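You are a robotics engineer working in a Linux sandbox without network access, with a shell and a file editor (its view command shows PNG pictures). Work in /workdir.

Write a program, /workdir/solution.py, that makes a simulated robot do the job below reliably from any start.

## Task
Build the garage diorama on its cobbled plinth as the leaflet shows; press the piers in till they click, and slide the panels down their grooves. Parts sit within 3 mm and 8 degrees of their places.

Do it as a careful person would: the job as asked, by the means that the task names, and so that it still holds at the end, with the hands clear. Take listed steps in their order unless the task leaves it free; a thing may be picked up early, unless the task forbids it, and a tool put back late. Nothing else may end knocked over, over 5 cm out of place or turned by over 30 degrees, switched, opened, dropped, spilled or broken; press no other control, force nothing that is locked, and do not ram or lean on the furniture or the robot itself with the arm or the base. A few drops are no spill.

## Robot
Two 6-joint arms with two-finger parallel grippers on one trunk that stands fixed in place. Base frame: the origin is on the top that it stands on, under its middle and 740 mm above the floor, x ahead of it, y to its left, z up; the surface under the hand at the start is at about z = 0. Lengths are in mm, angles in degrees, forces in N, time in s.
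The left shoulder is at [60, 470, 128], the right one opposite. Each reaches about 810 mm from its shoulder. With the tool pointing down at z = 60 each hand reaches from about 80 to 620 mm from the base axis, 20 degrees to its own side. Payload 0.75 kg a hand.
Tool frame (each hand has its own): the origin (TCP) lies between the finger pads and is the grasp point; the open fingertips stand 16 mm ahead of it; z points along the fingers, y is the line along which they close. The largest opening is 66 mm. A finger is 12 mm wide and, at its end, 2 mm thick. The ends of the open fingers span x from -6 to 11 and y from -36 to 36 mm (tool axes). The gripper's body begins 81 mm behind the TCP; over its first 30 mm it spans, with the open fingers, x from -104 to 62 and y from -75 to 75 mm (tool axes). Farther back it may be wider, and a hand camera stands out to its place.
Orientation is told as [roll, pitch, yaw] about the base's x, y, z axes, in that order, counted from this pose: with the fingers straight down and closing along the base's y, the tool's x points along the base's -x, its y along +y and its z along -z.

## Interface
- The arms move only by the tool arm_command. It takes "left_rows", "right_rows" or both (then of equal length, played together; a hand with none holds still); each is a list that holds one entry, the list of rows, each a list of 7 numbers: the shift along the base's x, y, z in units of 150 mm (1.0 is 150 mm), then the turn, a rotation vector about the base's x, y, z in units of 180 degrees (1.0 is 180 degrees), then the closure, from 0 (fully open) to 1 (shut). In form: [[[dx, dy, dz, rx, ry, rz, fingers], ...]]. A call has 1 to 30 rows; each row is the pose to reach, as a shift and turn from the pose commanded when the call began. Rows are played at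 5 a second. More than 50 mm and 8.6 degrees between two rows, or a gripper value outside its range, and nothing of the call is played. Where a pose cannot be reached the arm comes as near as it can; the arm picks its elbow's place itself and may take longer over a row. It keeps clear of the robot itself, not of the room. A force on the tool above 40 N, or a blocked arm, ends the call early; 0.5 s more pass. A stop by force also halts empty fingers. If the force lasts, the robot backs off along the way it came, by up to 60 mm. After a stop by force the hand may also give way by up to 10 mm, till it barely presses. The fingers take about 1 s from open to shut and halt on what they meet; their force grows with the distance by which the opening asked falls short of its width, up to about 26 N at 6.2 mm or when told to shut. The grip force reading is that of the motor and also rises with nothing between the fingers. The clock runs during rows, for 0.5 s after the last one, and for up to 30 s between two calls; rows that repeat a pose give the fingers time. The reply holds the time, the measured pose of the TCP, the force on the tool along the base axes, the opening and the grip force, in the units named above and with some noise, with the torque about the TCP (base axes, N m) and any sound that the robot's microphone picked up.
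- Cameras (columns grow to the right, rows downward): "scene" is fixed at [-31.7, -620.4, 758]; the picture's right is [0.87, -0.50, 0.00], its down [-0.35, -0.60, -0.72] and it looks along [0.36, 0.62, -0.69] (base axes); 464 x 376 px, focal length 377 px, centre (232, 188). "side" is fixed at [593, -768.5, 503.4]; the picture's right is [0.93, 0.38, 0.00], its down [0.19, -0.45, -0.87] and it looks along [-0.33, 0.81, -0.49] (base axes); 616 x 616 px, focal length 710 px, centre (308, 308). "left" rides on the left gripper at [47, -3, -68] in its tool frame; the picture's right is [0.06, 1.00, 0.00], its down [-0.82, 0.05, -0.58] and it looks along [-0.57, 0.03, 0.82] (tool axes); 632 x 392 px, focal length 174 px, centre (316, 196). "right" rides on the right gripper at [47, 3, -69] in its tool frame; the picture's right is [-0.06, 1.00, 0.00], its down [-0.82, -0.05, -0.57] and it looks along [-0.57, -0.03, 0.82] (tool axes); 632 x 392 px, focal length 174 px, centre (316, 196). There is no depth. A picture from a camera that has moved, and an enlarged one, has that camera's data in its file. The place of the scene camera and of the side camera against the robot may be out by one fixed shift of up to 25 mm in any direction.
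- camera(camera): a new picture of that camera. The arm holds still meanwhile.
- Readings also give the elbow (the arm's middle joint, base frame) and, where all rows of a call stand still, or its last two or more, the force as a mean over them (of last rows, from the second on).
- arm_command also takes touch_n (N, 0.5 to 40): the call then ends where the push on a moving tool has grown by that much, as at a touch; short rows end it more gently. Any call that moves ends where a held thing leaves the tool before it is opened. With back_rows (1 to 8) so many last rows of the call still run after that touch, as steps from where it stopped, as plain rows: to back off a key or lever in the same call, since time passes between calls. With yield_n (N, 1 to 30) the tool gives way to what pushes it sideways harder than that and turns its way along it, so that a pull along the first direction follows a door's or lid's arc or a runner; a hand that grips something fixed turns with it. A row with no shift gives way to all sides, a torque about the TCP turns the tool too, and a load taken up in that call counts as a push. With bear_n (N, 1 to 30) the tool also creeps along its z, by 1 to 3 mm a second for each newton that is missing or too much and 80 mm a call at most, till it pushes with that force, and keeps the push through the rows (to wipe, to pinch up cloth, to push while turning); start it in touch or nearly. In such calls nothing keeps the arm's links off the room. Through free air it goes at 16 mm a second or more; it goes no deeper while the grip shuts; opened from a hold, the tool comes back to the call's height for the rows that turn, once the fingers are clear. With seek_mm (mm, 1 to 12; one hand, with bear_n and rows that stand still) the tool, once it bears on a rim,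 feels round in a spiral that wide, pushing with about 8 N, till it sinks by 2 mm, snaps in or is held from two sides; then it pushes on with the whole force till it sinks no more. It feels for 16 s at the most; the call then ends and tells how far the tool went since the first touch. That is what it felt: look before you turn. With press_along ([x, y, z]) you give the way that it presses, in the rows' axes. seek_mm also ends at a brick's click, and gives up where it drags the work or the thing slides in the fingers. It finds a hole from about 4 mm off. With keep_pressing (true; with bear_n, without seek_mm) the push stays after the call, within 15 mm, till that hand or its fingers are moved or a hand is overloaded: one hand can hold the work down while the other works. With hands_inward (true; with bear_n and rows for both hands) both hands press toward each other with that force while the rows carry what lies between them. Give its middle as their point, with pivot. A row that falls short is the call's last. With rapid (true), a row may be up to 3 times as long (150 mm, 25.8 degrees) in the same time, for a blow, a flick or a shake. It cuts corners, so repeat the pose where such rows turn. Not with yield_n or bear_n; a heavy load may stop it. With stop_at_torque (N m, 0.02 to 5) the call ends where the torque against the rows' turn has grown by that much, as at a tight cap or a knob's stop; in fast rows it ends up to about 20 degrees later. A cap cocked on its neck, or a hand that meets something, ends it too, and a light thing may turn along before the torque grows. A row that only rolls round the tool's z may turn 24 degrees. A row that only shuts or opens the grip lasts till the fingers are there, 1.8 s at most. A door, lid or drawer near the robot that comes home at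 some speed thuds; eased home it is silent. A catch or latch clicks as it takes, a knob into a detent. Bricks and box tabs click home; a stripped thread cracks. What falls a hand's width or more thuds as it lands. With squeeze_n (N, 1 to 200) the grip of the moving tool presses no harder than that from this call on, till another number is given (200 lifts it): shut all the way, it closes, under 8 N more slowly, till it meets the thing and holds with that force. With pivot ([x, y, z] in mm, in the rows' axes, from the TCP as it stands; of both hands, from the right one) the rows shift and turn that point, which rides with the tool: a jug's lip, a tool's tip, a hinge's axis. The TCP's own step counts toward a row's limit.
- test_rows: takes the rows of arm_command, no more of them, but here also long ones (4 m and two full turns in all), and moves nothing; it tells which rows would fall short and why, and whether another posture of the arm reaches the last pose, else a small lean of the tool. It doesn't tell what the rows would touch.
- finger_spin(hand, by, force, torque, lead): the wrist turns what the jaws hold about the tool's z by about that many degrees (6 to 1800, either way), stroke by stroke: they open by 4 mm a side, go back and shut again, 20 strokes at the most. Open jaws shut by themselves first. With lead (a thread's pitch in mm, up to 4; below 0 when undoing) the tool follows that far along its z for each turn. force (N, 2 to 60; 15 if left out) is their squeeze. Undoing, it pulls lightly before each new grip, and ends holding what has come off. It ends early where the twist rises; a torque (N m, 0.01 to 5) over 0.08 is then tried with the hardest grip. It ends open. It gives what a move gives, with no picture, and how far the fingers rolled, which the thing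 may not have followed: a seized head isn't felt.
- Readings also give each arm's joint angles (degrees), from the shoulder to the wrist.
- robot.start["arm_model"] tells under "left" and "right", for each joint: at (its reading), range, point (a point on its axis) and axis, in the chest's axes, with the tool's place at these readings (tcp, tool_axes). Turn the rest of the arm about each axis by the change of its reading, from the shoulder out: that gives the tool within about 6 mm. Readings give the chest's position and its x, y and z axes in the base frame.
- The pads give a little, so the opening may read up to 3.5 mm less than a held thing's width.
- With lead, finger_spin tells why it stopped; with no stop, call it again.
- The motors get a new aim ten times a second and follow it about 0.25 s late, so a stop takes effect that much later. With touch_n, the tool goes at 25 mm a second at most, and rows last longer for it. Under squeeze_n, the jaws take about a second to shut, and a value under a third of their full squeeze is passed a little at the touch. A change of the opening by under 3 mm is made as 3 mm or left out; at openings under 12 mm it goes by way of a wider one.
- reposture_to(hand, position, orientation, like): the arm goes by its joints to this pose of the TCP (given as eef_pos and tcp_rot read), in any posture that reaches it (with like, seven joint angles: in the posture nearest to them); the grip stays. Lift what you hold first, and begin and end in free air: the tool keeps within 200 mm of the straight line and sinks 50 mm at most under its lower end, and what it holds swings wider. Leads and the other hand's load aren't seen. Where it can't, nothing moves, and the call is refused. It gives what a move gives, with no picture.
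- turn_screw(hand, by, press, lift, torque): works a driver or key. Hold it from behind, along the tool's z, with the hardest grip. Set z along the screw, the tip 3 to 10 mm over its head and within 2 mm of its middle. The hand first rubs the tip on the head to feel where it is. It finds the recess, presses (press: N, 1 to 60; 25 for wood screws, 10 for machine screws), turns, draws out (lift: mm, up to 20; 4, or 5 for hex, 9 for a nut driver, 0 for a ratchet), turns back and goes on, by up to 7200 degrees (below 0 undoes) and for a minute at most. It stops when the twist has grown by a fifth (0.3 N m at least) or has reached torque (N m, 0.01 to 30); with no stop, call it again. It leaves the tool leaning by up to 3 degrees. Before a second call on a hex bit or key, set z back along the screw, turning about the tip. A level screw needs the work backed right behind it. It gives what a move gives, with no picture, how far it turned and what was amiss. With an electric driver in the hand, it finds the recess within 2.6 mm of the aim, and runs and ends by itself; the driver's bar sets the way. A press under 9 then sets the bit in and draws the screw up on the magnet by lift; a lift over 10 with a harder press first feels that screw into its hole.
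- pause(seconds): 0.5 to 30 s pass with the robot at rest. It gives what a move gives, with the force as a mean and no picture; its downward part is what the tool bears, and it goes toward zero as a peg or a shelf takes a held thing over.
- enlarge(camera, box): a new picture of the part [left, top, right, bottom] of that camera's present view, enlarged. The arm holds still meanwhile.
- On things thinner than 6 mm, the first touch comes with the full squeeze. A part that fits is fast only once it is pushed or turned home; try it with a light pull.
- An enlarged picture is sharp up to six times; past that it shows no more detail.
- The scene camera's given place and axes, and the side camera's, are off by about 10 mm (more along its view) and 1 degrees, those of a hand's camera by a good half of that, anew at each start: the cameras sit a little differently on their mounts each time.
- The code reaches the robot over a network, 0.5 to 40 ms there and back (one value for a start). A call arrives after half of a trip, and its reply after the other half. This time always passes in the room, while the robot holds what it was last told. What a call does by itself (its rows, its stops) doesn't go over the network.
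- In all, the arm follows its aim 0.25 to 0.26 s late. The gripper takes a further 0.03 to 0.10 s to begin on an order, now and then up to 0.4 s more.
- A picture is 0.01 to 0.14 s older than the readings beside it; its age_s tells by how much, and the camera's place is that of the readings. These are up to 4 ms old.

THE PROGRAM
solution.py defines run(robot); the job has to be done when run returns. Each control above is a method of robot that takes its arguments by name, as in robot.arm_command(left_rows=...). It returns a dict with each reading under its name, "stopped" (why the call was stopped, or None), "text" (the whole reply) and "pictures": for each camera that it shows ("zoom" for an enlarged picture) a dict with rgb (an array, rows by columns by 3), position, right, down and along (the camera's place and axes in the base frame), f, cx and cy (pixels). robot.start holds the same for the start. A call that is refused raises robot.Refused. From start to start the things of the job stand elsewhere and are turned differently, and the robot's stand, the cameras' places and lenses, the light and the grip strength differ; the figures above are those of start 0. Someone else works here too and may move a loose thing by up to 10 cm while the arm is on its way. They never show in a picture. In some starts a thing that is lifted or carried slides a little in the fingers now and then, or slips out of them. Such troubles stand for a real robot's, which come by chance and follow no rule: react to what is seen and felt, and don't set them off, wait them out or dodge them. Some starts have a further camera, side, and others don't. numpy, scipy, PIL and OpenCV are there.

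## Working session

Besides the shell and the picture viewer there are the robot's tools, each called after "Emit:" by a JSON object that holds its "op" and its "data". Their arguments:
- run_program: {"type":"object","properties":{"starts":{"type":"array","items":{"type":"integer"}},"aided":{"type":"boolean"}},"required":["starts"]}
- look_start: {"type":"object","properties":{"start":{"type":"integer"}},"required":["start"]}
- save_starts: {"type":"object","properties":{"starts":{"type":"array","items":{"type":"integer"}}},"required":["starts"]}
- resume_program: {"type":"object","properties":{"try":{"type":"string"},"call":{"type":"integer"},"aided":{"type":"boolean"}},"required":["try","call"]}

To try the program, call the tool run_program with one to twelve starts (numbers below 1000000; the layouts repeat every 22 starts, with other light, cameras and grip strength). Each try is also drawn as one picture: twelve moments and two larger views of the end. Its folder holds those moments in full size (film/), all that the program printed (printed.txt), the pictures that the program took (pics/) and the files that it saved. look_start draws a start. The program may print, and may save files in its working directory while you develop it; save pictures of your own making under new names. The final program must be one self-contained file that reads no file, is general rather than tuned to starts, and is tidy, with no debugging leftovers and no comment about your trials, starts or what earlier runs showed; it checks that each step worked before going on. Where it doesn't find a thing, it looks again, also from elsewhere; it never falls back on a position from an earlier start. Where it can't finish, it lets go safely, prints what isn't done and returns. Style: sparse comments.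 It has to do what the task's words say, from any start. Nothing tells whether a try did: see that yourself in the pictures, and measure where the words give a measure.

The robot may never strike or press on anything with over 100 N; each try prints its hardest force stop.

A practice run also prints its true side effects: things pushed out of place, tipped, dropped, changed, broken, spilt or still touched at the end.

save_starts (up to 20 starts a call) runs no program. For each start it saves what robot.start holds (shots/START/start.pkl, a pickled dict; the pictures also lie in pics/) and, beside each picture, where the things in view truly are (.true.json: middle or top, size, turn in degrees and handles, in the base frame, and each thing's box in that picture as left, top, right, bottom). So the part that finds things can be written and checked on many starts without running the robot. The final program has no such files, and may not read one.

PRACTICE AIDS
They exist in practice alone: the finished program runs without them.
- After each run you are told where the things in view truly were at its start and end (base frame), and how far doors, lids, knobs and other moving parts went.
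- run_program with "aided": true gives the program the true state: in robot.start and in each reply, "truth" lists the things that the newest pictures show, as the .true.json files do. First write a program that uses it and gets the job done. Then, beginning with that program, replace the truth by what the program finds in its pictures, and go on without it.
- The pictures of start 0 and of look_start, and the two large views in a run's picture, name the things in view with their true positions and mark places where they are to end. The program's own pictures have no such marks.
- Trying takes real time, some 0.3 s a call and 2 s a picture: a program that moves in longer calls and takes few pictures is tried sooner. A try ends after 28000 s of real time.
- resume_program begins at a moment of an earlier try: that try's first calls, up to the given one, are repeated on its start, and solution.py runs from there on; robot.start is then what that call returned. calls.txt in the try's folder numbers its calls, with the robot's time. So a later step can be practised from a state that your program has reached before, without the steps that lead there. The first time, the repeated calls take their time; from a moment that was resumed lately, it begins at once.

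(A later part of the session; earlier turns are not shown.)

```bash
cd /workdir && cat src/m7_bench.py src/m8_carry.py
```

```text
# Places of the left hand over the mat (x, y, z, yaw, tilt, roll); the right hand mirrors them.
SURVEY = [(0, 300, 170, 0, 0, 0), (40, 260, 150, -60, 10, 10), (10, 330, 160, 70, -10, 0), (-40, 200, 210, -130, 0, -10),
          (-150, 230, 170, -100, 20, 0), (-190, 90, 170, -170, -10, 10), (-130, 130, 170, 30, -15, 0),
          (-80, 100, 150, 0, 25, -10), (30, 100, 140, -45, 0, 0), (-20, 20, 160, -80, 15, 15), (60, 30, 150, -45, 30, 0),
          (70, 160, 150, -150, -10, -10), (90, 280, 140, -90, -10, 0)]
REST = (-90, 400, 230, 0, 0, 0)


def over_mat(arm, x, y, z, yaw, tilt, roll):
    return arm.solve(pose([x, -arm.side * y, z], pointing(-arm.side * yaw * DEG, tilt * DEG, -arm.side * roll * DEG)))


def covered(things, margin):
    """The map's cells within a margin of some things."""
    mask = np.zeros(MAP_SIZE, np.uint8)
    for thing in things:
        cells = np.rint((apply(thing.T, thing.shape.corners)[:, :2] - MAP_LOW) / MAP_CELL).astype(np.int32)
        cv2.fillConvexPoly(mask, cv2.convexHull(cells[:, ::-1].copy()), 1)
    return cv2.dilate(mask, disc(margin)) > 0


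class Bench:
    """The arms, and what is known of the table."""

    def __init__(self, robot):
        self.arms = [Arm(robot, name) for name in ("left", "right")]
        self.busy = self.plinth = None
        self.fixtures, self.loose, self.built = [], [], []
        self.bare = np.zeros(MAP_SIZE, bool)
        self.floor = np.float32(MAT_TOP) * (np.abs(map_points()) < MAT_HALF).all(2)
        self.ground = self.floor

    def things(self, without=None):
        return [thing for thing in [self.plinth, *self.built, *self.loose] if thing and thing is not without]

    def terrain(self, without=None, wary=True):
        return Terrain(self.fixtures + self.things(without), self.ground if wary else self.floor)

    def missing(self):
        kinds = [place.kind for place in PLACES]
        for part in self.loose + self.built:
            kinds.remove(part.shape)
        return kinds

    def unlatched(self):
        """How many of the built piers have been heard to pop out of their click."""
        return sum(part.shape.clicks for part in self.built) - sum(arm.clicks for arm in self.arms)

    def use(self, arm):
        """Takes the other arm out of the way."""
        other = self.busy
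        if other not in (arm, None):
            travel(other, over_mat(other, *REST), self.terrain(wary=False))
        self.busy = arm

    def survey(self):
        """Calibrates both arms on the mat, then finds the plinth and the parts."""
        for arm in self.arms:
            arm.lens.grey = arm.grey = mat_colour([arm.lens], arm.grey)
        to_mat, views = inv(find_mat([arm.lens for arm in self.arms])), []
        for arm in self.arms:
            arm.base = to_mat @ arm.base
            arm.reposture(arm.aim_for(np.zeros(6)))
            arm.swing(over_mat(arm, *REST))
        for arm in self.arms:
            own = []
            for stop in SURVEY:
                arm.swing(over_mat(arm, *stop))
                own.append(arm.look())
            arm.grey = mat_colour(own, arm.grey)
            arm.calibrate([arm.place(view) for view in own])
            arm.swing(over_mat(arm, *REST))
            views += own
        feet = [arm.base[:3, 3] * [1, 1, 0] for arm in self.arms]
        trunk = (feet[0] + feet[1]) / 2 - SHOULDER[0] * unit(np.cross(feet[0] - feet[1], Z))
        self.fixtures = [Thing(ARM_BASE, pose(foot)) for foot in feet] + [Thing(MAST, pose(trunk))]
        self.plinth = find_plinth(Evidence(views, np.array([-MAT_HALF, MAT_HALF])), views)
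        self.map_ground(views)
        self.search(FIELD, views, 3)
        self.map_ground(views)

    def map_ground(self, views):
        """Marks what is neither bare nor a known thing: low stands on the mat, and anything beside it."""
        self.bare |= bare_ground(views)
        unknown = ~self.bare & ~covered(self.things() + self.fixtures, 16)
        unknown = cv2.morphologyEx(unknown.astype(np.uint8), cv2.MORPH_OPEN, disc(3))
        depth = MAP_CELL * cv2.distanceTransform(unknown * (self.floor == 0), cv2.DIST_L2, 3)
        self.ground = self.floor + np.maximum(9 * unknown, np.minimum(4 * depth, 20 + 2 * depth)).astype(np.float32)

    def look_over(self, points, views, count):
        """Adds views of some points, each from the arm that is nearer to them."""
        terrain = self.terrain()
        distances = np.array([norm(points - arm.base[:3, 3]) for arm in self.arms])
        for arm, distance in sorted(zip(self.arms, distances), key=lambda pair: pair[0] is not self.busy):
            near = points[distance <= distances.min(0)]
            for q in viewpoints(arm, near, terrain, views, math.ceil(count * len(near) / len(points))) if len(near) else []:
                self.use(arm)
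                arm.closure = 0.0
                travel(arm, q, terrain)
                views.append(arm.look())

    def search(self, area, views, rounds):
        """Looks over an area from more and more places till no part is missing."""
        for _ in range(rounds):
            points = map_points()[::8, ::8]
            unknown = ~bare_ground(views) & ~covered(self.things() + self.fixtures, 10)
            unknown = cv2.morphologyEx(unknown.astype(np.uint8), cv2.MORPH_OPEN, disc(3))
            wide = cv2.morphologyEx(unknown, cv2.MORPH_OPEN, disc(45)) * (self.ground > 60) * bool(views)
            open_to = cv2.dilate(unknown & ~cv2.dilate(wide, disc(20)), disc(6))[::8, ::8] > 0
            points = points[open_to & ((points > area[0]) & (points < area[1])).all(2)]
            if len(points):
                self.look_over(np.c_[points, np.full(len(points), 25.0)], views, 4 + int(np.ptp(area, axis=0).prod() / 6e4))
            evidence = Evidence(views, area)
            self.plinth = self.plinth or find_plinth(evidence, views)
            if self.plinth:
                self.loose += find_parts(self.missing(), evidence, views, self.plinth, self.fixtures + self.built + self.loose)
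            if not self.missing():
                return

    def find_again(self, part, arm):
        """Looks for a part that has gone astray: where it was, under the hand, and then everywhere."""
        self.loose.remove(part)
        spots = np.array([part.middle[:2], arm.tool()[:2, 3]])
        for area, rounds in ((np.clip([spots.min(0) - 150, spots.max(0) + 150], *FIELD), 2), (FIELD, 2)):
            if part.shape in self.missing():
                self.search(area, [], rounds)

    def track(self, views, focus, others):
        """Follows the plinth, which slides a little as parts go in; gives its pose as the views show it."""
        members = [self.plinth] + [part for part in self.built if part.shape.clicks]
        solids = [(apply(thing.T, corners), paint) for thing in members for corners, paint in thing.shape.solids]
        whole = fit(Thing(Shape(solids), np.eye(4)), views, [1.8, 1.8, 0.5, 0.15, 0.15, 0.6],
                    [thing for thing in others if thing not in members], pose(focus))
        if whole.fit < 0.3:
            return self.plinth.T
        level = nudged(np.eye(4), gap(whole.T @ pose(focus), pose(focus)) * [1, 1, 0, 0, 0, 1], focus)
        seen = whole.T @ self.plinth.T
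        for thing in [self.plinth, *self.built]:
            thing.T = level @ thing.T
        return seen

    def stations(self, part, terrain):
        """Free and level places to stand or lay a part on: some that both arms reach, and some near it."""
        kind, found = part.shape, []
        level = (self.bare & (self.floor > 0)) | covered([self.plinth, part], 2)
        spots = np.array(list(itertools.product(range(-150, 151, 15), range(-405, 406, 15))), float)
        turns = [rot_z(yaw * DEG) for yaw in range(0, 360 // kind.turns, 30)]
        turns += [rot_z(yaw * DEG) @ kind.rests[1] for yaw in range(0, 360, 45) if part.lying and kind.rests[1:]]
        for R in turns:
            foot = kind.filled(5.0, 4.0) @ R.T
            foot = foot[foot[:, 2] < foot[:, 2].min() + 1] * [1, 1, 0]
            floors, rise = floor_at(spots, self.plinth), -(kind.corners @ R[2]).min()
            points = foot + np.c_[spots, floors][:, None]
            free = (level.ravel()[map_index(points)] & (floor_at(points, self.plinth) == points[..., 2])).all(1)
            free &= terrain.cost(np.array([pose(p) for p in np.c_[spots, floors + 9.5]]), foot, (1, 1, 1, 0)) == 0
            free[free] = PLINTH.outside(apply(inv(self.plinth.T), points[free]) - Z)[..., 2:].min((1, 2), initial=1) > 0
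            places = np.c_[spots, floors + rise][free]
            for distance in (np.max([norm(places - arm.base[:3, 3]) for arm in self.arms], 0), norm(places - part.middle)):
                for _ in range(6 if R[2, 2] > 0.5 else 3):
                    if distance.min(initial=np.inf) < np.inf:
                        found.append(pose(places[distance.argmin()], R))
                        distance[norm(places - found[-1][:3, 3]) < 44] = np.inf
        return found


LIFTING_JOINT = np.eye(6)[1]
PINCH, TIPS = pose([PAD_MIDDLE, 0, 9]), np.array([PAD_MIDDLE, 0, FINGERTIP])
# How far off a part may sit in the fingers, in mm and degrees along the tool's axes.
GRASPED, HELD, SLIPPED = [0.9, 0.4, 0.7, 0.3, 0.8, 0.7], [0.35, 0.25, 0.35, 0.25, 1.0, 0.5], [2.5, 0.4, 2.5, 0.3, 5.0, 0.7]


class Lost(Trouble):
    """A part is not where it was thought to be."""


class Rethink(Trouble):
    """A part needs another plan."""


def around(kind, T, margin):
    return apply(T, kind.corners) + margin * BOTH_WAYS[:, None]


class Carry:
    """A part's way from where it rests to its target, in the fingers of one arm."""

    def __init__(self, bench, part, move):
        self.bench, self.part, self.move = bench, part, move
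        self.arm, self.kind, self.goal = move.arm, part.shape, move.target
        self.others = bench.things(part)
        self.hold, self.clearest, self.unlatched = None, 0.0, bench.unlatched()

    def offset(self):
        """Where the held part is, seen from its goal."""
        return gap(inv(self.goal) @ self.arm.tool() @ self.hold, np.eye(4))

    def height(self):
        return (self.arm.tool() @ self.hold)[2, 3] - self.goal[2, 3]

    def tool_for(self, height, miss=(0, 0, 0)):
        return shifted(self.goal @ pose([miss[0], miss[1], 0], rot_z(miss[2])), height * Z) @ inv(self.hold)

    def clear_of(self, T, tool):
        return shifted(tool, grasps_of(self.kind).headroom(T, tool) * Z)

    def approach(self):
        """Goes over the part and makes sure of its place; gives the tool's pose for the grasp."""
        arm, part, move = self.arm, self.part, self.move
        self.bench.use(arm)
        arm.closure = 1 - move.opening / FULL_OPENING
        travel(arm, arm.solve(self.clear_of(part.T, part.T @ move.turn @ move.grasp)), self.bench.terrain(wary=move.wary))
        if abs(arm.opening - move.opening) > 3:
            arm.grip(move.opening)
        seen = best_turn(part, [0, 180] if part.lying else [0], [arm.look_at(apply(part.T, self.kind.corners))],
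                         resting_spread(part, self.bench.plinth, 1.2, 70 / self.kind.radius), self.others)
        if seen.fit < 0.2:
            raise Lost("the %s has moved" % self.kind.name)
        turned_round, part.T = seen.T[:3, 2] @ part.T[:3, 2] < 0, seen.T
        if turned_round:
            raise Rethink("the %s lies the other way round" % self.kind.name)
        return part.T @ move.turn @ move.grasp

    def take(self, rise):
        arm, tool = self.arm, self.approach()
        arm.line(tool, step=10)
        arm.settle(tool, within=FINE * [2.4, 1.8, 1, 2, 2, 3], axes=tool[:3, :3], tries=8, free=False)
        arm.grip(0)
        if abs(arm.opening + 1 - self.move.width) > 2:
            raise Lost("the fingers miss the %s" % self.kind.name)
        # Closing centres and squares the part between the pads, and leaves the rest of the error.
        error = gap(inv(tool) @ arm.tool(), np.eye(4)) * [1, 0, 1, 0, 1, 0]
        self.hold = inv(self.move.grasp @ nudged(np.eye(4), error))
        arm.line(shifted(arm.tool(), rise * Z), step=6)
        self.measure()

    def check_hold(self):
        if abs(self.arm.opening + 1 - self.move.width) > 2.4 or self.arm.opening < 1.5:
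            self.hold = None
            raise Lost("the %s has slipped out" % self.kind.name)

    def measure(self):
        """Finds how the part sits in the fingers; gives how far it has shifted there."""
        self.check_hold()
        tool = self.arm.tool()
        T, pinch = tool @ self.hold, tool @ PINCH
        views = [self.arm.look_at(around(self.kind, T, 6))]

        def refined(turn, *spreads):
            thing = Thing(self.kind, nudged(T, np.r_[0, 0, 0, turn * DEG * pinch[:3, 1]], pinch[:3, 3]))
            for spread in spreads:
                fit(thing, views, spread, self.others, pinch)
            return thing

        seen = refined(0, HELD if self.clearest else GRASPED)
        for turns, enough in (([0], 0.88), ([-12, 12, -25, 25], 0.7)):
            if seen.fit < enough * (self.clearest or 0.5):
                rival = max((refined(turn, SLIPPED, GRASPED) for turn in turns), key=lambda t: t.fit)
                seen = rival if rival.fit > 1.1 * seen.fit + 0.02 else seen
        self.clearest = max(self.clearest, seen.fit)
        if seen.fit < max(0.4 * self.clearest, 0.15):
            raise Lost("the %s has turned in the fingers" % self.kind.name)
        self.hold = inv(tool) @ seen.T
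        return norm(apply(seen.T, self.kind.corners) - apply(T, self.kind.corners)).max()

    def bring(self, height):
        """Carries the part to a height over its goal."""
        for _ in range(3):
            load = apply(self.hold, np.r_[self.kind.corners, self.kind.marks[::3, 0]])
            travel(self.arm, self.arm.solve(self.tool_for(height)), self.bench.terrain(self.part, self.move.wary), load)
            if self.measure() < 5:
                break

    def sight_seat(self):
        """Corrects the goal by a look at what the part is to stand on, from where the arm now is."""
        others = [Thing(self.kind, self.arm.tool() @ self.hold), *self.others]
        views = [self.arm.look(), self.arm.look_at(around(self.kind, self.goal, 25))]
        self.goal = self.bench.track(views, self.goal[:3, 3], others) @ self.move.seat
        if self.kind is CHIMNEY:
            roof = next(part for part in self.bench.built if part.shape is ROOF)
            seen = fit(Thing(ROOF, roof.T), views, [1, 1, 0.6, 0.2, 0.2, 0.6], [t for t in others if t is not roof], self.goal)
            self.goal = seen.T @ inv(roof.T) @ self.bench.plinth.T @ self.move.seat

    def touch_down(self, spot, entry):
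        """Lowers the part by one joint alone, which keeps its line; tells whether it sank past the entry."""
        arm, tip = self.arm, self.hold[:3, 3]
        across, along, half = self.kind.play
        within = np.r_[0.55 * across, 0.5 * along, 1.2, 0.6 * DEG, 0.6 * DEG, min(0.5 * across / (half + 0.1), 3 * DEG)]
        q = arm.solve(self.tool_for(entry, spot))
        down = LIFTING_JOINT / -arm.jacobian(apply(arm.tool(), tip))[2, 1]
        arm.settle(arm.tool(q - 3.2 * down), tip, within, self.goal[:3, :3])
        arm.send([arm.aim_for(down * (self.height() - entry + 2.5))])
        stalls = 0
        for _ in range(5):
            self.check_hold()
            before = self.height() - entry
            if before < -2.8 or stalls > (across > 1):
                break
            arm.send([arm.aim + down * k for k in (1, 2, 3)])
            stalls += before - (self.height() - entry) < 0.8 and before < 2
        return self.height() - entry < -2.5

    def insert(self, entries):
        """Tries the likeliest spots for each seat, one after another, till the part goes home."""
        across, along, half = self.kind.play

        def fits(miss):
            return (np.abs(miss[..., 0]) + half * np.abs(miss[..., 2]) < across) & (np.abs(miss[..., 1]) < along)

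        spots = np.random.default_rng(0).standard_t(4, size=(700, 3)) * [0.55, 0.55, 0.3 * DEG]
        spots[0] = 0
        near, odds = fits(0.8 * (spots[:, None] - spots)), np.ones(len(spots))
        for entry in entries:
            self.arm.line(self.tool_for(entry + 5), step=5)
            for attempt in range(20):
                sank = self.touch_down(spots[(near @ odds).argmax() if attempt else 0], entry)
                miss = self.offset()[[0, 1, 5]]
                if sank and self.measure() < 3 and (entry > entries[-1] or self.slide(miss)):
                    break
                odds[fits(0.9 * (spots - miss))] *= 0.25
                self.arm.line(shifted(self.arm.tool(), (entry + 6 - self.height()) * Z), step=6)
                self.measure()
                if attempt % 5 == 4:
                    self.sight_seat()
            else:
                raise Trouble("the %s does not go into its seat" % self.kind.name)

    def slide(self, miss):
        """Slides the entered part down and presses it home; a pier must click."""
        arm, height = self.arm, np.inf

        def home():
            return self.bench.unlatched() < self.unlatched if self.kind.clicks else self.height() < 1

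        while 1.5 < self.height() < height - 1.5:
            height = self.height()
            arm.line(self.tool_for(max(height - 10, -1.5), miss), step=4)
            self.check_hold()
        for push in range(2, 31 if self.kind.clicks else 19, 4):
            if home() or (push > 12 and self.height() > 4):
                break
            arm.send([arm.aim_for(arm.solve(self.tool_for(self.height() - 1, miss)) - arm.q, push)])
            self.check_hold()
        return home() or (self.height() < 2 and not self.kind.clicks)

    def stand(self):
        """Stands the part on a level place."""
        self.arm.line(self.tool_for(5), step=5)
        self.touch_down(np.zeros(3), 0)

    def let_go(self):
        """Opens the fingers and lifts them clear."""
        arm = self.arm
        if self.hold is not None:
            self.part.T = arm.tool() @ self.hold
        arm.send([arm.aim_for(np.zeros(6))])
        arm.grip(self.move.opening)
        self.hold = None
        arm.line(self.clear_of(self.part.T, arm.tool()), step=10)

    def confirm(self):
        """Checks that the released part stands at its goal."""
        views = [self.arm.look_at(around(self.kind, self.goal, 6))]
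        if self.move.final:
            others = [Thing(self.kind, self.goal), *self.others]
            self.goal = self.bench.track([self.arm.look(), *views], self.goal[:3, 3], others) @ self.move.seat
        seen = fit(Thing(self.kind, self.goal), views, [1.5, 1.5, 1, 1.5, 1.5, 2], self.others)
        error = gap(seen.T, self.goal)
        self.part.T = self.bench.plinth.T @ self.move.seat if self.move.final else shifted(self.goal, error[:3] * [1, 1, 0])
        if seen.fit < 0.15 or abs(error[2]) > 2.5 or norm(error[3:5]) > 6 * DEG:
            raise Lost("the %s does not stand right" % self.kind.name)


def press(bench, spot, done, most):
    """Pushes down on a spot with shut fingers, harder and harder till it is done."""
    turns = [pointing(yaw * DEG, lean * DEG) for yaw in range(0, 360, 30) for lean in range(0, 50, 10)]
    tools = np.array([pose(spot + 6 * Z - R @ TIPS, R) for R in turns])
    terrain = bench.terrain(wary=False)
    cost = terrain.hand_cost(tools, 0) + 6 * (1 + tools[:, 2, 2])
    costs = np.array([cost + arm.strain(tools) + 0.7 * (arm is not bench.busy) for arm in bench.arms])
    if costs.min() == np.inf:
        return
    side, index = np.unravel_index(costs.argmin(), costs.shape)
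    arm, tool = bench.arms[side], tools[index]
    bench.use(arm)
    travel(arm, arm.solve(shifted(tool, 25 * Z)), terrain)
    arm.grip(0)
    arm.line(tool, step=8)
    arm.settle(tool, TIPS, FINE * 2.5)
    for push in range(0, most + 1, 4):
        arm.send([arm.aim_for(arm.solve(shifted(tool, -7 * Z)) - arm.q, push)])
        if done():
            break
    arm.line(shifted(tool, 25 * Z), step=8)


def latch_piers(bench, near):
    """Presses the piers home again that have popped out of their click, the nearest first."""
    piers = sorted((part for part in bench.built if part.shape.clicks), key=lambda part: norm(part.middle - near))
    roofs = [part for part in bench.built if part.shape is ROOF]
    for most in (8, 20):
        for pier in piers:
            before, spot = bench.unlatched(), apply(pier.T, pier.shape.height * Z)
            if roofs and pier.shape is TALL_PIER:
                spot = apply(roofs[0].T, [0, math.copysign(62, apply(inv(roofs[0].T), spot)[1]), 31])
            if before > 0:
                press(bench, spot, lambda: bench.unlatched() < before, most)


def choose(bench, place, avoid):
    """A part for a place and its next move."""
    goal = bench.plinth.T @ place.T
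    parts = sorted((part for part in bench.loose if part.shape is place.kind), key=lambda part: norm(part.middle - goal[:3, 3]))
    for wary, part in itertools.product((True, False), parts):
        terrain = bench.terrain(part, wary)
        move = plan(bench.arms, part, goal, place.entries[0], terrain, lambda: bench.stations(part, terrain), avoid)
        if move:
            move.wary, move.seat = wary, inv(bench.plinth.T) @ move.target
            return Carry(bench, part, move)
    raise Trouble("no %s is within reach" % place.kind.name if parts else "the %s is not to be seen" % place.kind.name)


def install(bench, place):
    avoid = []
    for _ in range(8):
        carry = choose(bench, place, avoid)
        try:
            carry.take(24)
            if carry.move.final:
                carry.bring(place.entries[0] + 14)
                carry.sight_seat()
                carry.insert(place.entries)
            else:
                carry.bring(14)
                carry.stand()
            carry.let_go()
            carry.confirm()
        except Rethink:
            continue
        except Lost:
            avoid.append(carry.move.key)
            carry.let_go()
            bench.find_again(carry.part, carry.arm)
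            continue
        if carry.move.final:
            bench.loose.remove(carry.part)
            bench.built.append(carry.part)
            latch_piers(bench, carry.part.middle)
            return
    raise Trouble("the %s does not stay in hand or in place" % place.kind.name)


def run(robot):
    bench = Bench(robot)
    try:
        bench.survey()
        for place in PLACES:
            install(bench, place)
        print("The diorama is built.")
    except Trouble as trouble:
        print("Stopped, as %s." % trouble)
    bench.use(None)
```

```bash
cd /workdir && cat src/m5_find.py src/m6_plan.py
```

```text
VOXEL = np.array([3.0, 3.0, 4.0])
FIELD = np.array([[-380.0, -520.0], [260.0, 520.0]])


class Evidence:
    """For each paint and each cell of space, the share of the views that show that paint there."""

    def __init__(self, views, area=FIELD):
        self.low = np.r_[area[0], 2.0]
        self.size = np.r_[(area[1] - area[0]) // VOXEL[:2], 37].astype(int)
        cells = self.low + np.indices([*self.size[:2], 1]).reshape(3, *self.size[:2]).transpose(1, 2, 0) * VOXEL
        sums = np.zeros((self.size[2], *self.size[:2], 7), np.float32)
        for view in views:
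            clear = view.clear[..., None]
            image = np.dstack([likeness(view, view.blurred(0.6))[..., :HOLE] * clear, clear])
            parts = np.ascontiguousarray(image[..., :4]), np.ascontiguousarray(image[..., 4:])
            level = ((cells - view.T[:3, 3]) @ view.T[:3, :3]).astype(np.float32)
            for k, total in enumerate(sums):
                p = level + np.float32(k * VOXEL[2] * view.T[2, :3])
                uv = p[..., :2] / np.maximum(p[..., 2:], 1) * np.float32(view.f) + view.c.astype(np.float32)
                weight = (p[..., 2:] > 30) * 1e4 / (np.einsum("ijk,ijk->ij", p, p)[..., None] + 2e4)
                total += weight * np.dstack([cv2.remap(part, uv, None, cv2.INTER_LINEAR) for part in parts])
        self.share = (sums[..., :-1] / (sums[..., -1:] + 0.03)).transpose(3, 1, 2, 0)

    def at(self, paints, points):
        i, j, k = np.moveaxis(np.clip(np.rint((points - self.low) / VOXEL).astype(int), 0, self.size - 1), -1, 0)
        return self.share[paints, i, j, k]

    def spots(self, paint):
        """Places over which the paint stands out."""
        top = self.share[paint].max(2)
        found = (top > 0.45) & (top > ndimage.uniform_filter(top, 15) + 0.08)
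        return self.low[:2] + np.argwhere(found) * VOXEL[:2]


@functools.lru_cache(None)
def probes(kind):
    """Points in and beside a part, each with a paint and a weight for or against it."""
    main = kind.paints[kind.paints < PALE][0]
    points = kind.filled(2.0, 8.0)
    outside = kind.outside(points)
    paints = np.where((outside < 0).any(1), kind.paints[::-1][(outside[:, ::-1] < 0).argmax(1)], ANY)
    away = outside[:, kind.paints == main].min(1)
    groups = [(paints == main, main, 1), ((away > 3) & (away < 8) & (paints != main) & (points[:, 2] > 0), main, -1),
              ((away < 0) & np.isin(paints, (ANY, GREEN)), main, -0.3), (paints == GREEN, GREEN, 0.3)]
    if kind is ROOF:
        groups += [(paints == PALE, PALE, 0.5), (paints == SLATE, SLATE, 0.5), (paints == SLATE, PALE, -0.5)]
    chance, rows = np.random.default_rng(0), []
    for members, paint, weight in groups:
        chosen = chance.permutation(points[members])[:int(90 * abs(weight))]
        rows += [[*point, paint, weight / len(chosen)] for point in chosen]
    rows = np.array(rows)
    return main, points[paints == main].mean(0), rows[:, :3], rows[:, 3].astype(int), rows[:, 4]


def floor_at(points, plinth):
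    level = MAT_TOP * (np.abs(points[..., :2]) < MAT_HALF).all(-1)
    local = (points[..., :2] - plinth.T[:2, 3]) @ plinth.T[:2, :2]
    return np.where((np.abs(local) < PLINTH.solids[1][0][-1, :2]).all(-1), PLINTH_TOP, level)


def showing(thing, views, count):
    """The views that show most of a thing from nearby."""
    corners = apply(thing.T, thing.shape.corners[::len(thing.shape.corners) // 16 + 1])

    def worth(view):
        offset = corners - view.T[:3, 3]
        clear = view.hand.shape.cast(view.hand.T, view.T[:3, 3], unit(offset))[0] > norm(offset)
        return (clear & view.inside(view.project(corners))).mean() ** 2 * view.f / norm(offset).mean()

    return sorted(views, key=worth, reverse=True)[:count]


def resting_spread(thing, plinth, shift, turn):
    """How far off a resting part may be, in mm and degrees; one that lies or overhangs may also lean."""
    uneven = np.ptp(floor_at(apply(thing.T, thing.shape.corners), plinth)) > 0
    lean = 3.0 if uneven else 1.5 if thing.lying else 0.5
    return [shift, shift, 2.0 if uneven else 0.4, lean, lean, turn]


def find_plinth(evidence, views):
    level = evidence.share[PALE, :, :, int((PLINTH_TOP - evidence.low[2]) / VOXEL[2])]
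    cells = evidence.low[:2] + np.indices(level.shape).transpose(1, 2, 0) * VOXEL[:2]
    top = ndimage.binary_opening(ndimage.binary_fill_holes((level > 0.5) & (np.abs(cells) < MAT_HALF).all(2)), iterations=3)
    labels, count = ndimage.label(top)
    if not count:
        return None
    middle, size, angle = cv2.minAreaRect(cells[labels == np.bincount(labels[top]).argmax()].astype(np.float32))
    guesses = [Thing(PLINTH, pose([*middle, 0], rot_z((angle + 90 * (size[0] > size[1]) + turn) * DEG))) for turn in (0, 180)]
    best = max((fit(guess, showing(guess, views, 6), [6, 6, 0.3, 0.1, 0.1, 2]) for guess in guesses), key=lambda t: t.fit)
    return best if best.fit > 0.5 else None


def guesses_for(kind, evidence, plinth, taken, count):
    """The resting poses of a part that agree best with the evidence."""
    main, heart, points, paints, weights = probes(kind)
    spots, found = evidence.spots(main), []
    spots = spots[~taken.ravel()[map_index(spots)]]
    floors = floor_at(spots, plinth)
    for rest in kind.rests if len(spots) else []:
        turns = kind.turns if rest[2, 2] > 0.5 else 1
        for yaw in np.arange(0, 360 / turns, 7.5 if kind.radius > 35 else 15) * DEG:
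            R = rot_z(yaw) @ rest
            origins = np.c_[spots - (R @ heart)[:2], floors - (kind.corners @ R[2]).min()]
            rough = evidence.at(paints[::6], origins[:, None] + points[::6] @ R.T) @ weights[::6]
            origins = origins[np.argsort(-rough)[:150]]
            scores = evidence.at(paints, origins[:, None] + points @ R.T) @ weights
            found += [(score, origin, R) for score, origin in zip(scores, origins) if score > 0.15]
    chosen = []
    for score, origin, R in sorted(found, key=lambda f: -f[0]):
        T = pose(origin, R)
        if len(chosen) < count and not any(norm(apply(T, kind.middle) - other.middle) < 0.3 * kind.radius + 8
                                           and R[:, 2] @ other.T[:3, 2] > 0.5 for other in chosen):
            chosen.append(Thing(kind, T))
            chosen[-1].evidence = score
    return chosen


def overlap(a, b):
    """Whether two things would stand in each other."""
    if norm(a.middle - b.middle) > a.shape.radius + b.shape.radius:
        return False
    a, b = sorted((a, b), key=lambda t: t.shape.radius)
    points = a.shape.filled(3.0)
    points = points[a.shape.outside(points).min(1) < 0]
    return (b.shape.outside(apply(inv(b.T) @ a.T, points)).min(1) < 2).mean() > 0.25


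def best_turn(thing, turns, views, spread, others, **options):
    """Fits a part at several turns about the middle of its main paint, and keeps the best."""
    heart = apply(thing.T, probes(thing.shape)[1])
    tries = [Thing(thing.shape, nudged(thing.T, np.r_[0, 0, 0, 0, 0, turn * DEG], heart)) for turn in turns]
    return max((fit(t, views, spread, others, **options) for t in tries), key=lambda t: t.fit)


def fit_guess(guess, views, plinth, known):
    """Fits a part whose turn the evidence leaves in doubt."""
    kind, others = guess.shape, [plinth, *known]
    spread, turns = resting_spread(guess, plinth, 3, 7), [0]
    if guess.lying:
        turns = [0, -20, 20]
    elif kind.turns < 24 and np.ptp(kind.corners[:, 1]) < 30:
        turns = np.arange(0, 360 / kind.turns, 22.5)
    rough = best_turn(guess, turns, views, spread, others, levels=(1,))
    part = best_turn(rough, [0, 180] if guess.lying else [0], views, spread, others, levels=(0.5, 0, 0))
    part.evidence = guess.evidence
    return part


def find_parts(wanted, evidence, views, plinth, known=()):
    """Looks for the wanted kinds of parts, beside the known things."""
    rivals, found, taken = [], [], covered(known, 3)
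    for kind in dict.fromkeys(wanted):
        for guess in guesses_for(kind, evidence, plinth, taken, 2 * wanted.count(kind) + 4):
            if not any(overlap(guess, other) for other in known):
                rivals.append(fit_guess(guess, showing(guess, views, 4), plinth, known))
    for rival in sorted(rivals, key=lambda t: -t.fit - 0.3 * t.evidence):
        spare = wanted.count(rival.shape) > sum(other.shape is rival.shape for other in found)
        if spare and rival.fit > 0.2 and not any(overlap(rival, other) for other in found):
            found.append(rival)
    return found


MAP_LOW, MAP_CELL, MAP_SIZE = np.array([-540.0, -780.0]), 1.5, (640, 1040)
MARGINS = (1.5, 4.0, 9.0, 18.0)
FINGER_COSTS, BODY_COSTS, TRAVEL_COSTS = (np.inf, 0.4, 0.1, 0), (np.inf, np.inf, 1.0, 0.3), (np.inf, 20, 4, 0.5)
PAD_MIDDLE, FINGERTIP = 2.3, 16.0
ARM_BASE = Shape([turned([(230, 0), (230, 50)], HAND_PAINT), turned([(170, 0), (170, 240)], HAND_PAINT)])
MAST = Shape([turned([(105, 0), (105, 45)], HAND_PAINT), turned([(70, 0), (70, 900)], HAND_PAINT)])


def map_points():
    return MAP_LOW + np.indices(MAP_SIZE).transpose(1, 2, 0) * MAP_CELL


def map_index(points):
    cells = np.clip(((points[..., :2] - MAP_LOW) / MAP_CELL + 0.5).astype(np.int32), 0, np.array(MAP_SIZE) - 1)
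    return cells[..., 0] * MAP_SIZE[1] + cells[..., 1]


def disc(radius):
    return cv2.getStructuringElement(cv2.MORPH_ELLIPSE, (2 * round(radius / MAP_CELL) + 1,) * 2)


def bare_ground(views):
    """Where some view shows the bare mat or the bare table."""
    points = map_points()[::2, ::2]
    beyond = (np.abs(points) - MAT_HALF).max(2)
    points, bare = np.dstack([points, MAT_TOP * (beyond < 0)]), np.abs(beyond) < 4
    for view in views:
        clear = view.clear[..., None] > 0.9
        masks = cv2.erode((np.dstack(mat_and_wood(view)) & clear).astype(np.uint8), np.ones((3, 3)))
        seen = cv2.remap(masks, view.project(points).astype(np.float32), None, cv2.INTER_NEAREST)
        bare |= (np.where(beyond < 0, seen[..., 0], seen[..., 1]) > 0) & (unit(points - view.T[:3, 3])[..., 2] < -0.3)
    return cv2.morphologyEx(bare.astype(np.uint8).repeat(2, 0).repeat(2, 1), cv2.MORPH_CLOSE, disc(3)) > 0


class Terrain:
    """The height of all that stands on the table, widened by several margins."""

    def __init__(self, things, ground):
        height = ground.copy()
        for thing in things:
            corners = apply(thing.T, thing.shape.corners)
            low, high = (divmod(map_index(p), MAP_SIZE[1]) for p in (corners.min(0) - 2, corners.max(0) + 2))
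            patch = height[low[0]:high[0] + 1, low[1]:high[1] + 1]
            points = MAP_LOW + (np.indices(patch.shape).reshape(2, -1).T + low) * MAP_CELL
            eye = np.r_[thing.middle[:2], 1e5]
            rays = unit(np.c_[points, np.zeros(len(points))] - eye)
            np.maximum(patch, (eye[2] + thing.shape.cast(thing.T, eye, rays)[0] * rays[:, 2]).reshape(patch.shape), patch)
        self.levels = [(cv2.dilate(height, disc(margin)) + margin).ravel() for margin in MARGINS]

    def cost(self, poses, points, prices):
        """For each pose, the price of the least margin that the points fall within."""
        world = np.einsum("nij,pj->npi", poses[:, :3, :3].astype(np.float32), points.astype(np.float32), optimize=True)
        world += poses[:, None, :3, 3].astype(np.float32)
        index, cost, near = map_index(world), np.zeros(len(poses)), np.arange(len(poses))
        for level, price in zip(self.levels[::-1], prices[::-1]):
            near = near[(world[near, :, 2] < level[index[near]]).any(1)]
            cost[near] = price
        return cost

    def hand_cost(self, poses, opening):
        fingers, body = hand_points(opening)
        cost = self.cost(poses, body, BODY_COSTS)
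        free = cost < np.inf
        cost[free] += self.cost(poses[free], fingers, FINGER_COSTS)
        return cost


@functools.lru_cache(None)
def hand_points(opening):
    """Points on the fingers, and points on and in the rest of the hand."""
    fingers, body = (Shape(solids) for solids in (hand_shape(opening).solids[:2], hand_shape(opening).solids[2:]))
    inner = body.filled(22.0)
    return (np.r_[fingers.corners, fingers.marks[::4, 0]],
            np.r_[body.corners, body.marks[::4, 0], inner[body.outside(inner).min(1) < 0]])


class Grasps:
    """The ways to hold a kind of part, as poses of the tool in the part's frame."""

    def __init__(self, kind):
        rows = []
        for across, width, point, least, most in kind.holds:
            opening = int(max(width, min(np.ptp(kind.corners @ across), 22)) + 13)
            closed = np.concatenate(hand_points(round(width)))
            for lean, beyond in itertools.product(np.arange(-most, most + 1, 7.5 if most > 60 else 5), (7.5, 4.5)):
                R = pointing(math.atan2(-across[0], across[1]), lean * DEG)
                G = pose(point - R @ [PAD_MIDDLE, 0, FINGERTIP - beyond], R)
                if abs(lean) >= least and kind.outside(apply(G, closed)).min() > -1.3:
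                    rows.append((G, width, opening, 0.4 * (beyond < 5)))
        self.poses, self.widths, self.openings, self.costs = (np.array(column) for column in zip(*rows))
        self.turns = np.array([pose(R=rot_z(2 * math.pi * k / kind.turns)) for k in range(kind.turns)])
        self.kind = kind

    def headroom(self, T, tools):
        """How far the tool must rise for its fingertips to clear the part."""
        return np.maximum(apply(T, self.kind.corners)[:, 2].max() - tools[..., 2, 3] + FINGERTIP + 8, 22)

    def prices(self, arm, T, terrain, rise=0.0, fussy=1.0):
        """The cost of each grasp of a part at T, for each of the part's like turns."""
        tools = T @ self.turns[:, None] @ self.poses
        above = tools.copy()
        above[..., 2, 3] += np.maximum(self.headroom(T, tools), rise)
        lean = np.arccos(np.clip(-tools[..., 2, 2], -1, 1)) / DEG
        askew = np.abs(tools[..., 2, 1])
        cost = np.maximum(arm.strain(tools), arm.strain(above)) + self.costs / 2 + fussy * (lean / 60) ** 2 + 6 * askew
        cost += 0.5 * np.maximum(tools[..., 2, 0], 0)
        cost[(lean > 76) | (askew > askew.min(0).max() + 0.1) | (askew > 0.6)] = np.inf
        for opening in set(self.openings):
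            these = (cost < np.inf) & (self.openings == opening)
            cost[these] += terrain.hand_cost(tools[these], opening)
        return cost


grasps_of = functools.lru_cache(None)(Grasps)


class Move:
    """One arm's carrying of a part to a pose, with the tool at grasp in the part's frame."""

    def __init__(self, arm, grasps, index, turn, target, final):
        self.arm, self.target, self.final = arm, target, final
        self.grasp, self.turn = grasps.poses[index], turn
        self.width, self.opening = grasps.widths[index], grasps.openings[index]
        self.key = arm.name, index


def plan(arms, part, goal, entry, terrain, stations, avoid=()):
    """The first move of the cheapest way to bring a part to its goal, if need be by setting it down between."""
    grasps = grasps_of(part.shape)

    def prices(T, *more):
        table = np.array([grasps.prices(arm, T, terrain, *more) for arm in arms])
        for name, index in avoid:
            table[[arm.name for arm in arms].index(name), :, index] += 1.5
        return table.min(1), table.argmin(1)

    (source, source_turn), stops = prices(part.T), [(goal, *prices(goal, entry + 14, 2.0))]
    onward = stops[0][1][None]
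    if (source + onward).min() > 5:
        stops += [(T, *prices(T)) for T in stations()]
        costs = np.array([cost for _, cost, _ in stops])
        onward = np.where(np.arange(len(stops))[:, None, None] == 0, costs, np.inf)
        for _ in range(3):
            onward[1:] = costs[1:] + (costs[1:] + onward.min(0)).min((1, 2), keepdims=True) + 1.5
    total = source + onward
    stop, side, index = np.unravel_index(total.argmin(), total.shape)
    if total.min() == np.inf:
        return None
    T, _, turn = stops[stop]
    move = Move(arms[side], grasps, index, grasps.turns[source_turn[side, index]], T @ grasps.turns[turn[side, index]], stop == 0)
    move.cost = total.min()
    return move


def travel(arm, q, terrain, load=None):
    """Moves up, across and down to joint positions, clear of the terrain; load is points that the tool carries."""
    points = np.concatenate([*hand_points(round(arm.opening)), *([] if load is None else [load])])
    ends = np.array([arm.tool(), arm.tool(q)])
    options = []
    for height in (-1, 30, 70, 120, 180):
        top = ends[:, 2, 3].max() + height if height > 0 else 0
        stops = [arm.q, arm.raised(arm.q, top - ends[0, 2, 3]), arm.raised(q, top - ends[1, 2, 3]), q]
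        path = [p for a, b in zip(stops, stops[1:]) if b is not a for p in arm.sweep(a, b)]
        poses = np.array([arm.tool(a + (b - a) * k / 3) for a, b in zip([arm.q, *path], path) for k in (1, 2, 3)])
        aside = norm((poses[:, None] - ends)[..., :2, [0, 2, 3]] * [60, 100, 1]).max(-1).min(1) > 5
        cost = terrain.cost(poses[aside], points, TRAVEL_COSTS).max(initial=0)
        options.append((cost + height / 200, path))
        if cost == 0:
            break
    cost, path = min(options, key=lambda option: option[0])
    if cost == np.inf:
        raise Trouble("the %s arm finds no free way" % arm.name)
    arm.follow(path)


def sight(eyes, lens, clear, points):
    """For cameras and points: how well each is seen, and from which of six sides."""
    local = np.einsum("npi,nij->npj", points - eyes[:, None, :3, 3], eyes[:, :3, :3])
    uv = local[..., :2] / np.maximum(local[..., 2:], 1) * lens.f + lens.c
    u, v = np.moveaxis(np.clip(uv, 0, lens.size - 1).astype(int), -1, 0)
    way = unit(points - eyes[:, None, :3, 3])
    worth = lens.inside(uv, 6) * clear[v, u] * np.minimum(200 / norm(local), 1.2) * np.clip(-way[..., 2] * 2.5 - 0.5, 0, 1)
    worth *= np.clip(0.4 + 1.5 * norm(way[..., :2]), 0, 1)
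    return worth, (np.arctan2(way[..., 1], way[..., 0]) * 3 / math.pi % 6).astype(int) % 6


def viewpoints(arm, points, terrain, views, count):
    """Joint positions from which the hand's camera adds most to what the views show of some points."""
    seen, index = np.zeros((len(points), 6)), np.arange(len(points))
    for view in views:
        worth, side = (a[0] for a in sight(view.T[None], view, view.clear, points))
        seen[index, side] = np.maximum(seen[index, side], worth)
    low, high = np.maximum(points.min(0)[:2] - 130, FIELD[0]), np.minimum(points.max(0)[:2] + 130, FIELD[1])
    turns = [pointing(yaw * DEG, tilt * DEG) for yaw in range(0, 360, 45) for tilt in (0, 25)]
    poses = np.array([pose((x, y, z), R) for x in np.arange(low[0], high[0], 65) for y in np.arange(low[1], high[1], 65)
                      for z in (150, 190) for R in turns])
    poses = poses[arm.strain(poses) < 1]
    poses = poses[terrain.cost(poses, np.concatenate(hand_points(66)), TRAVEL_COSTS) == 0]
    arm.lens.T, arm.lens.hand = arm.mount, Thing(hand_shape(66), np.eye(4))
    worth, side = sight(poses @ arm.mount, arm.lens, arm.lens.clear, points)
    chosen = []
    for _ in range(count if len(poses) else 0):
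        gain = np.maximum(worth - seen[index, side], 0)
        best = (np.exp(-seen.sum(1)) * (1 - np.exp(-gain))).sum(1).argmax()
        if gain[best].max() > 0.1:
            seen[index, side[best]] += gain[best]
            chosen.append(arm.joints_for(poses[best]))
    tour = [arm.q]
    while chosen:
        tour.append(chosen.pop(int(norm(np.array(chosen) - tour[-1]).argmin())))
    return tour[1:]
```

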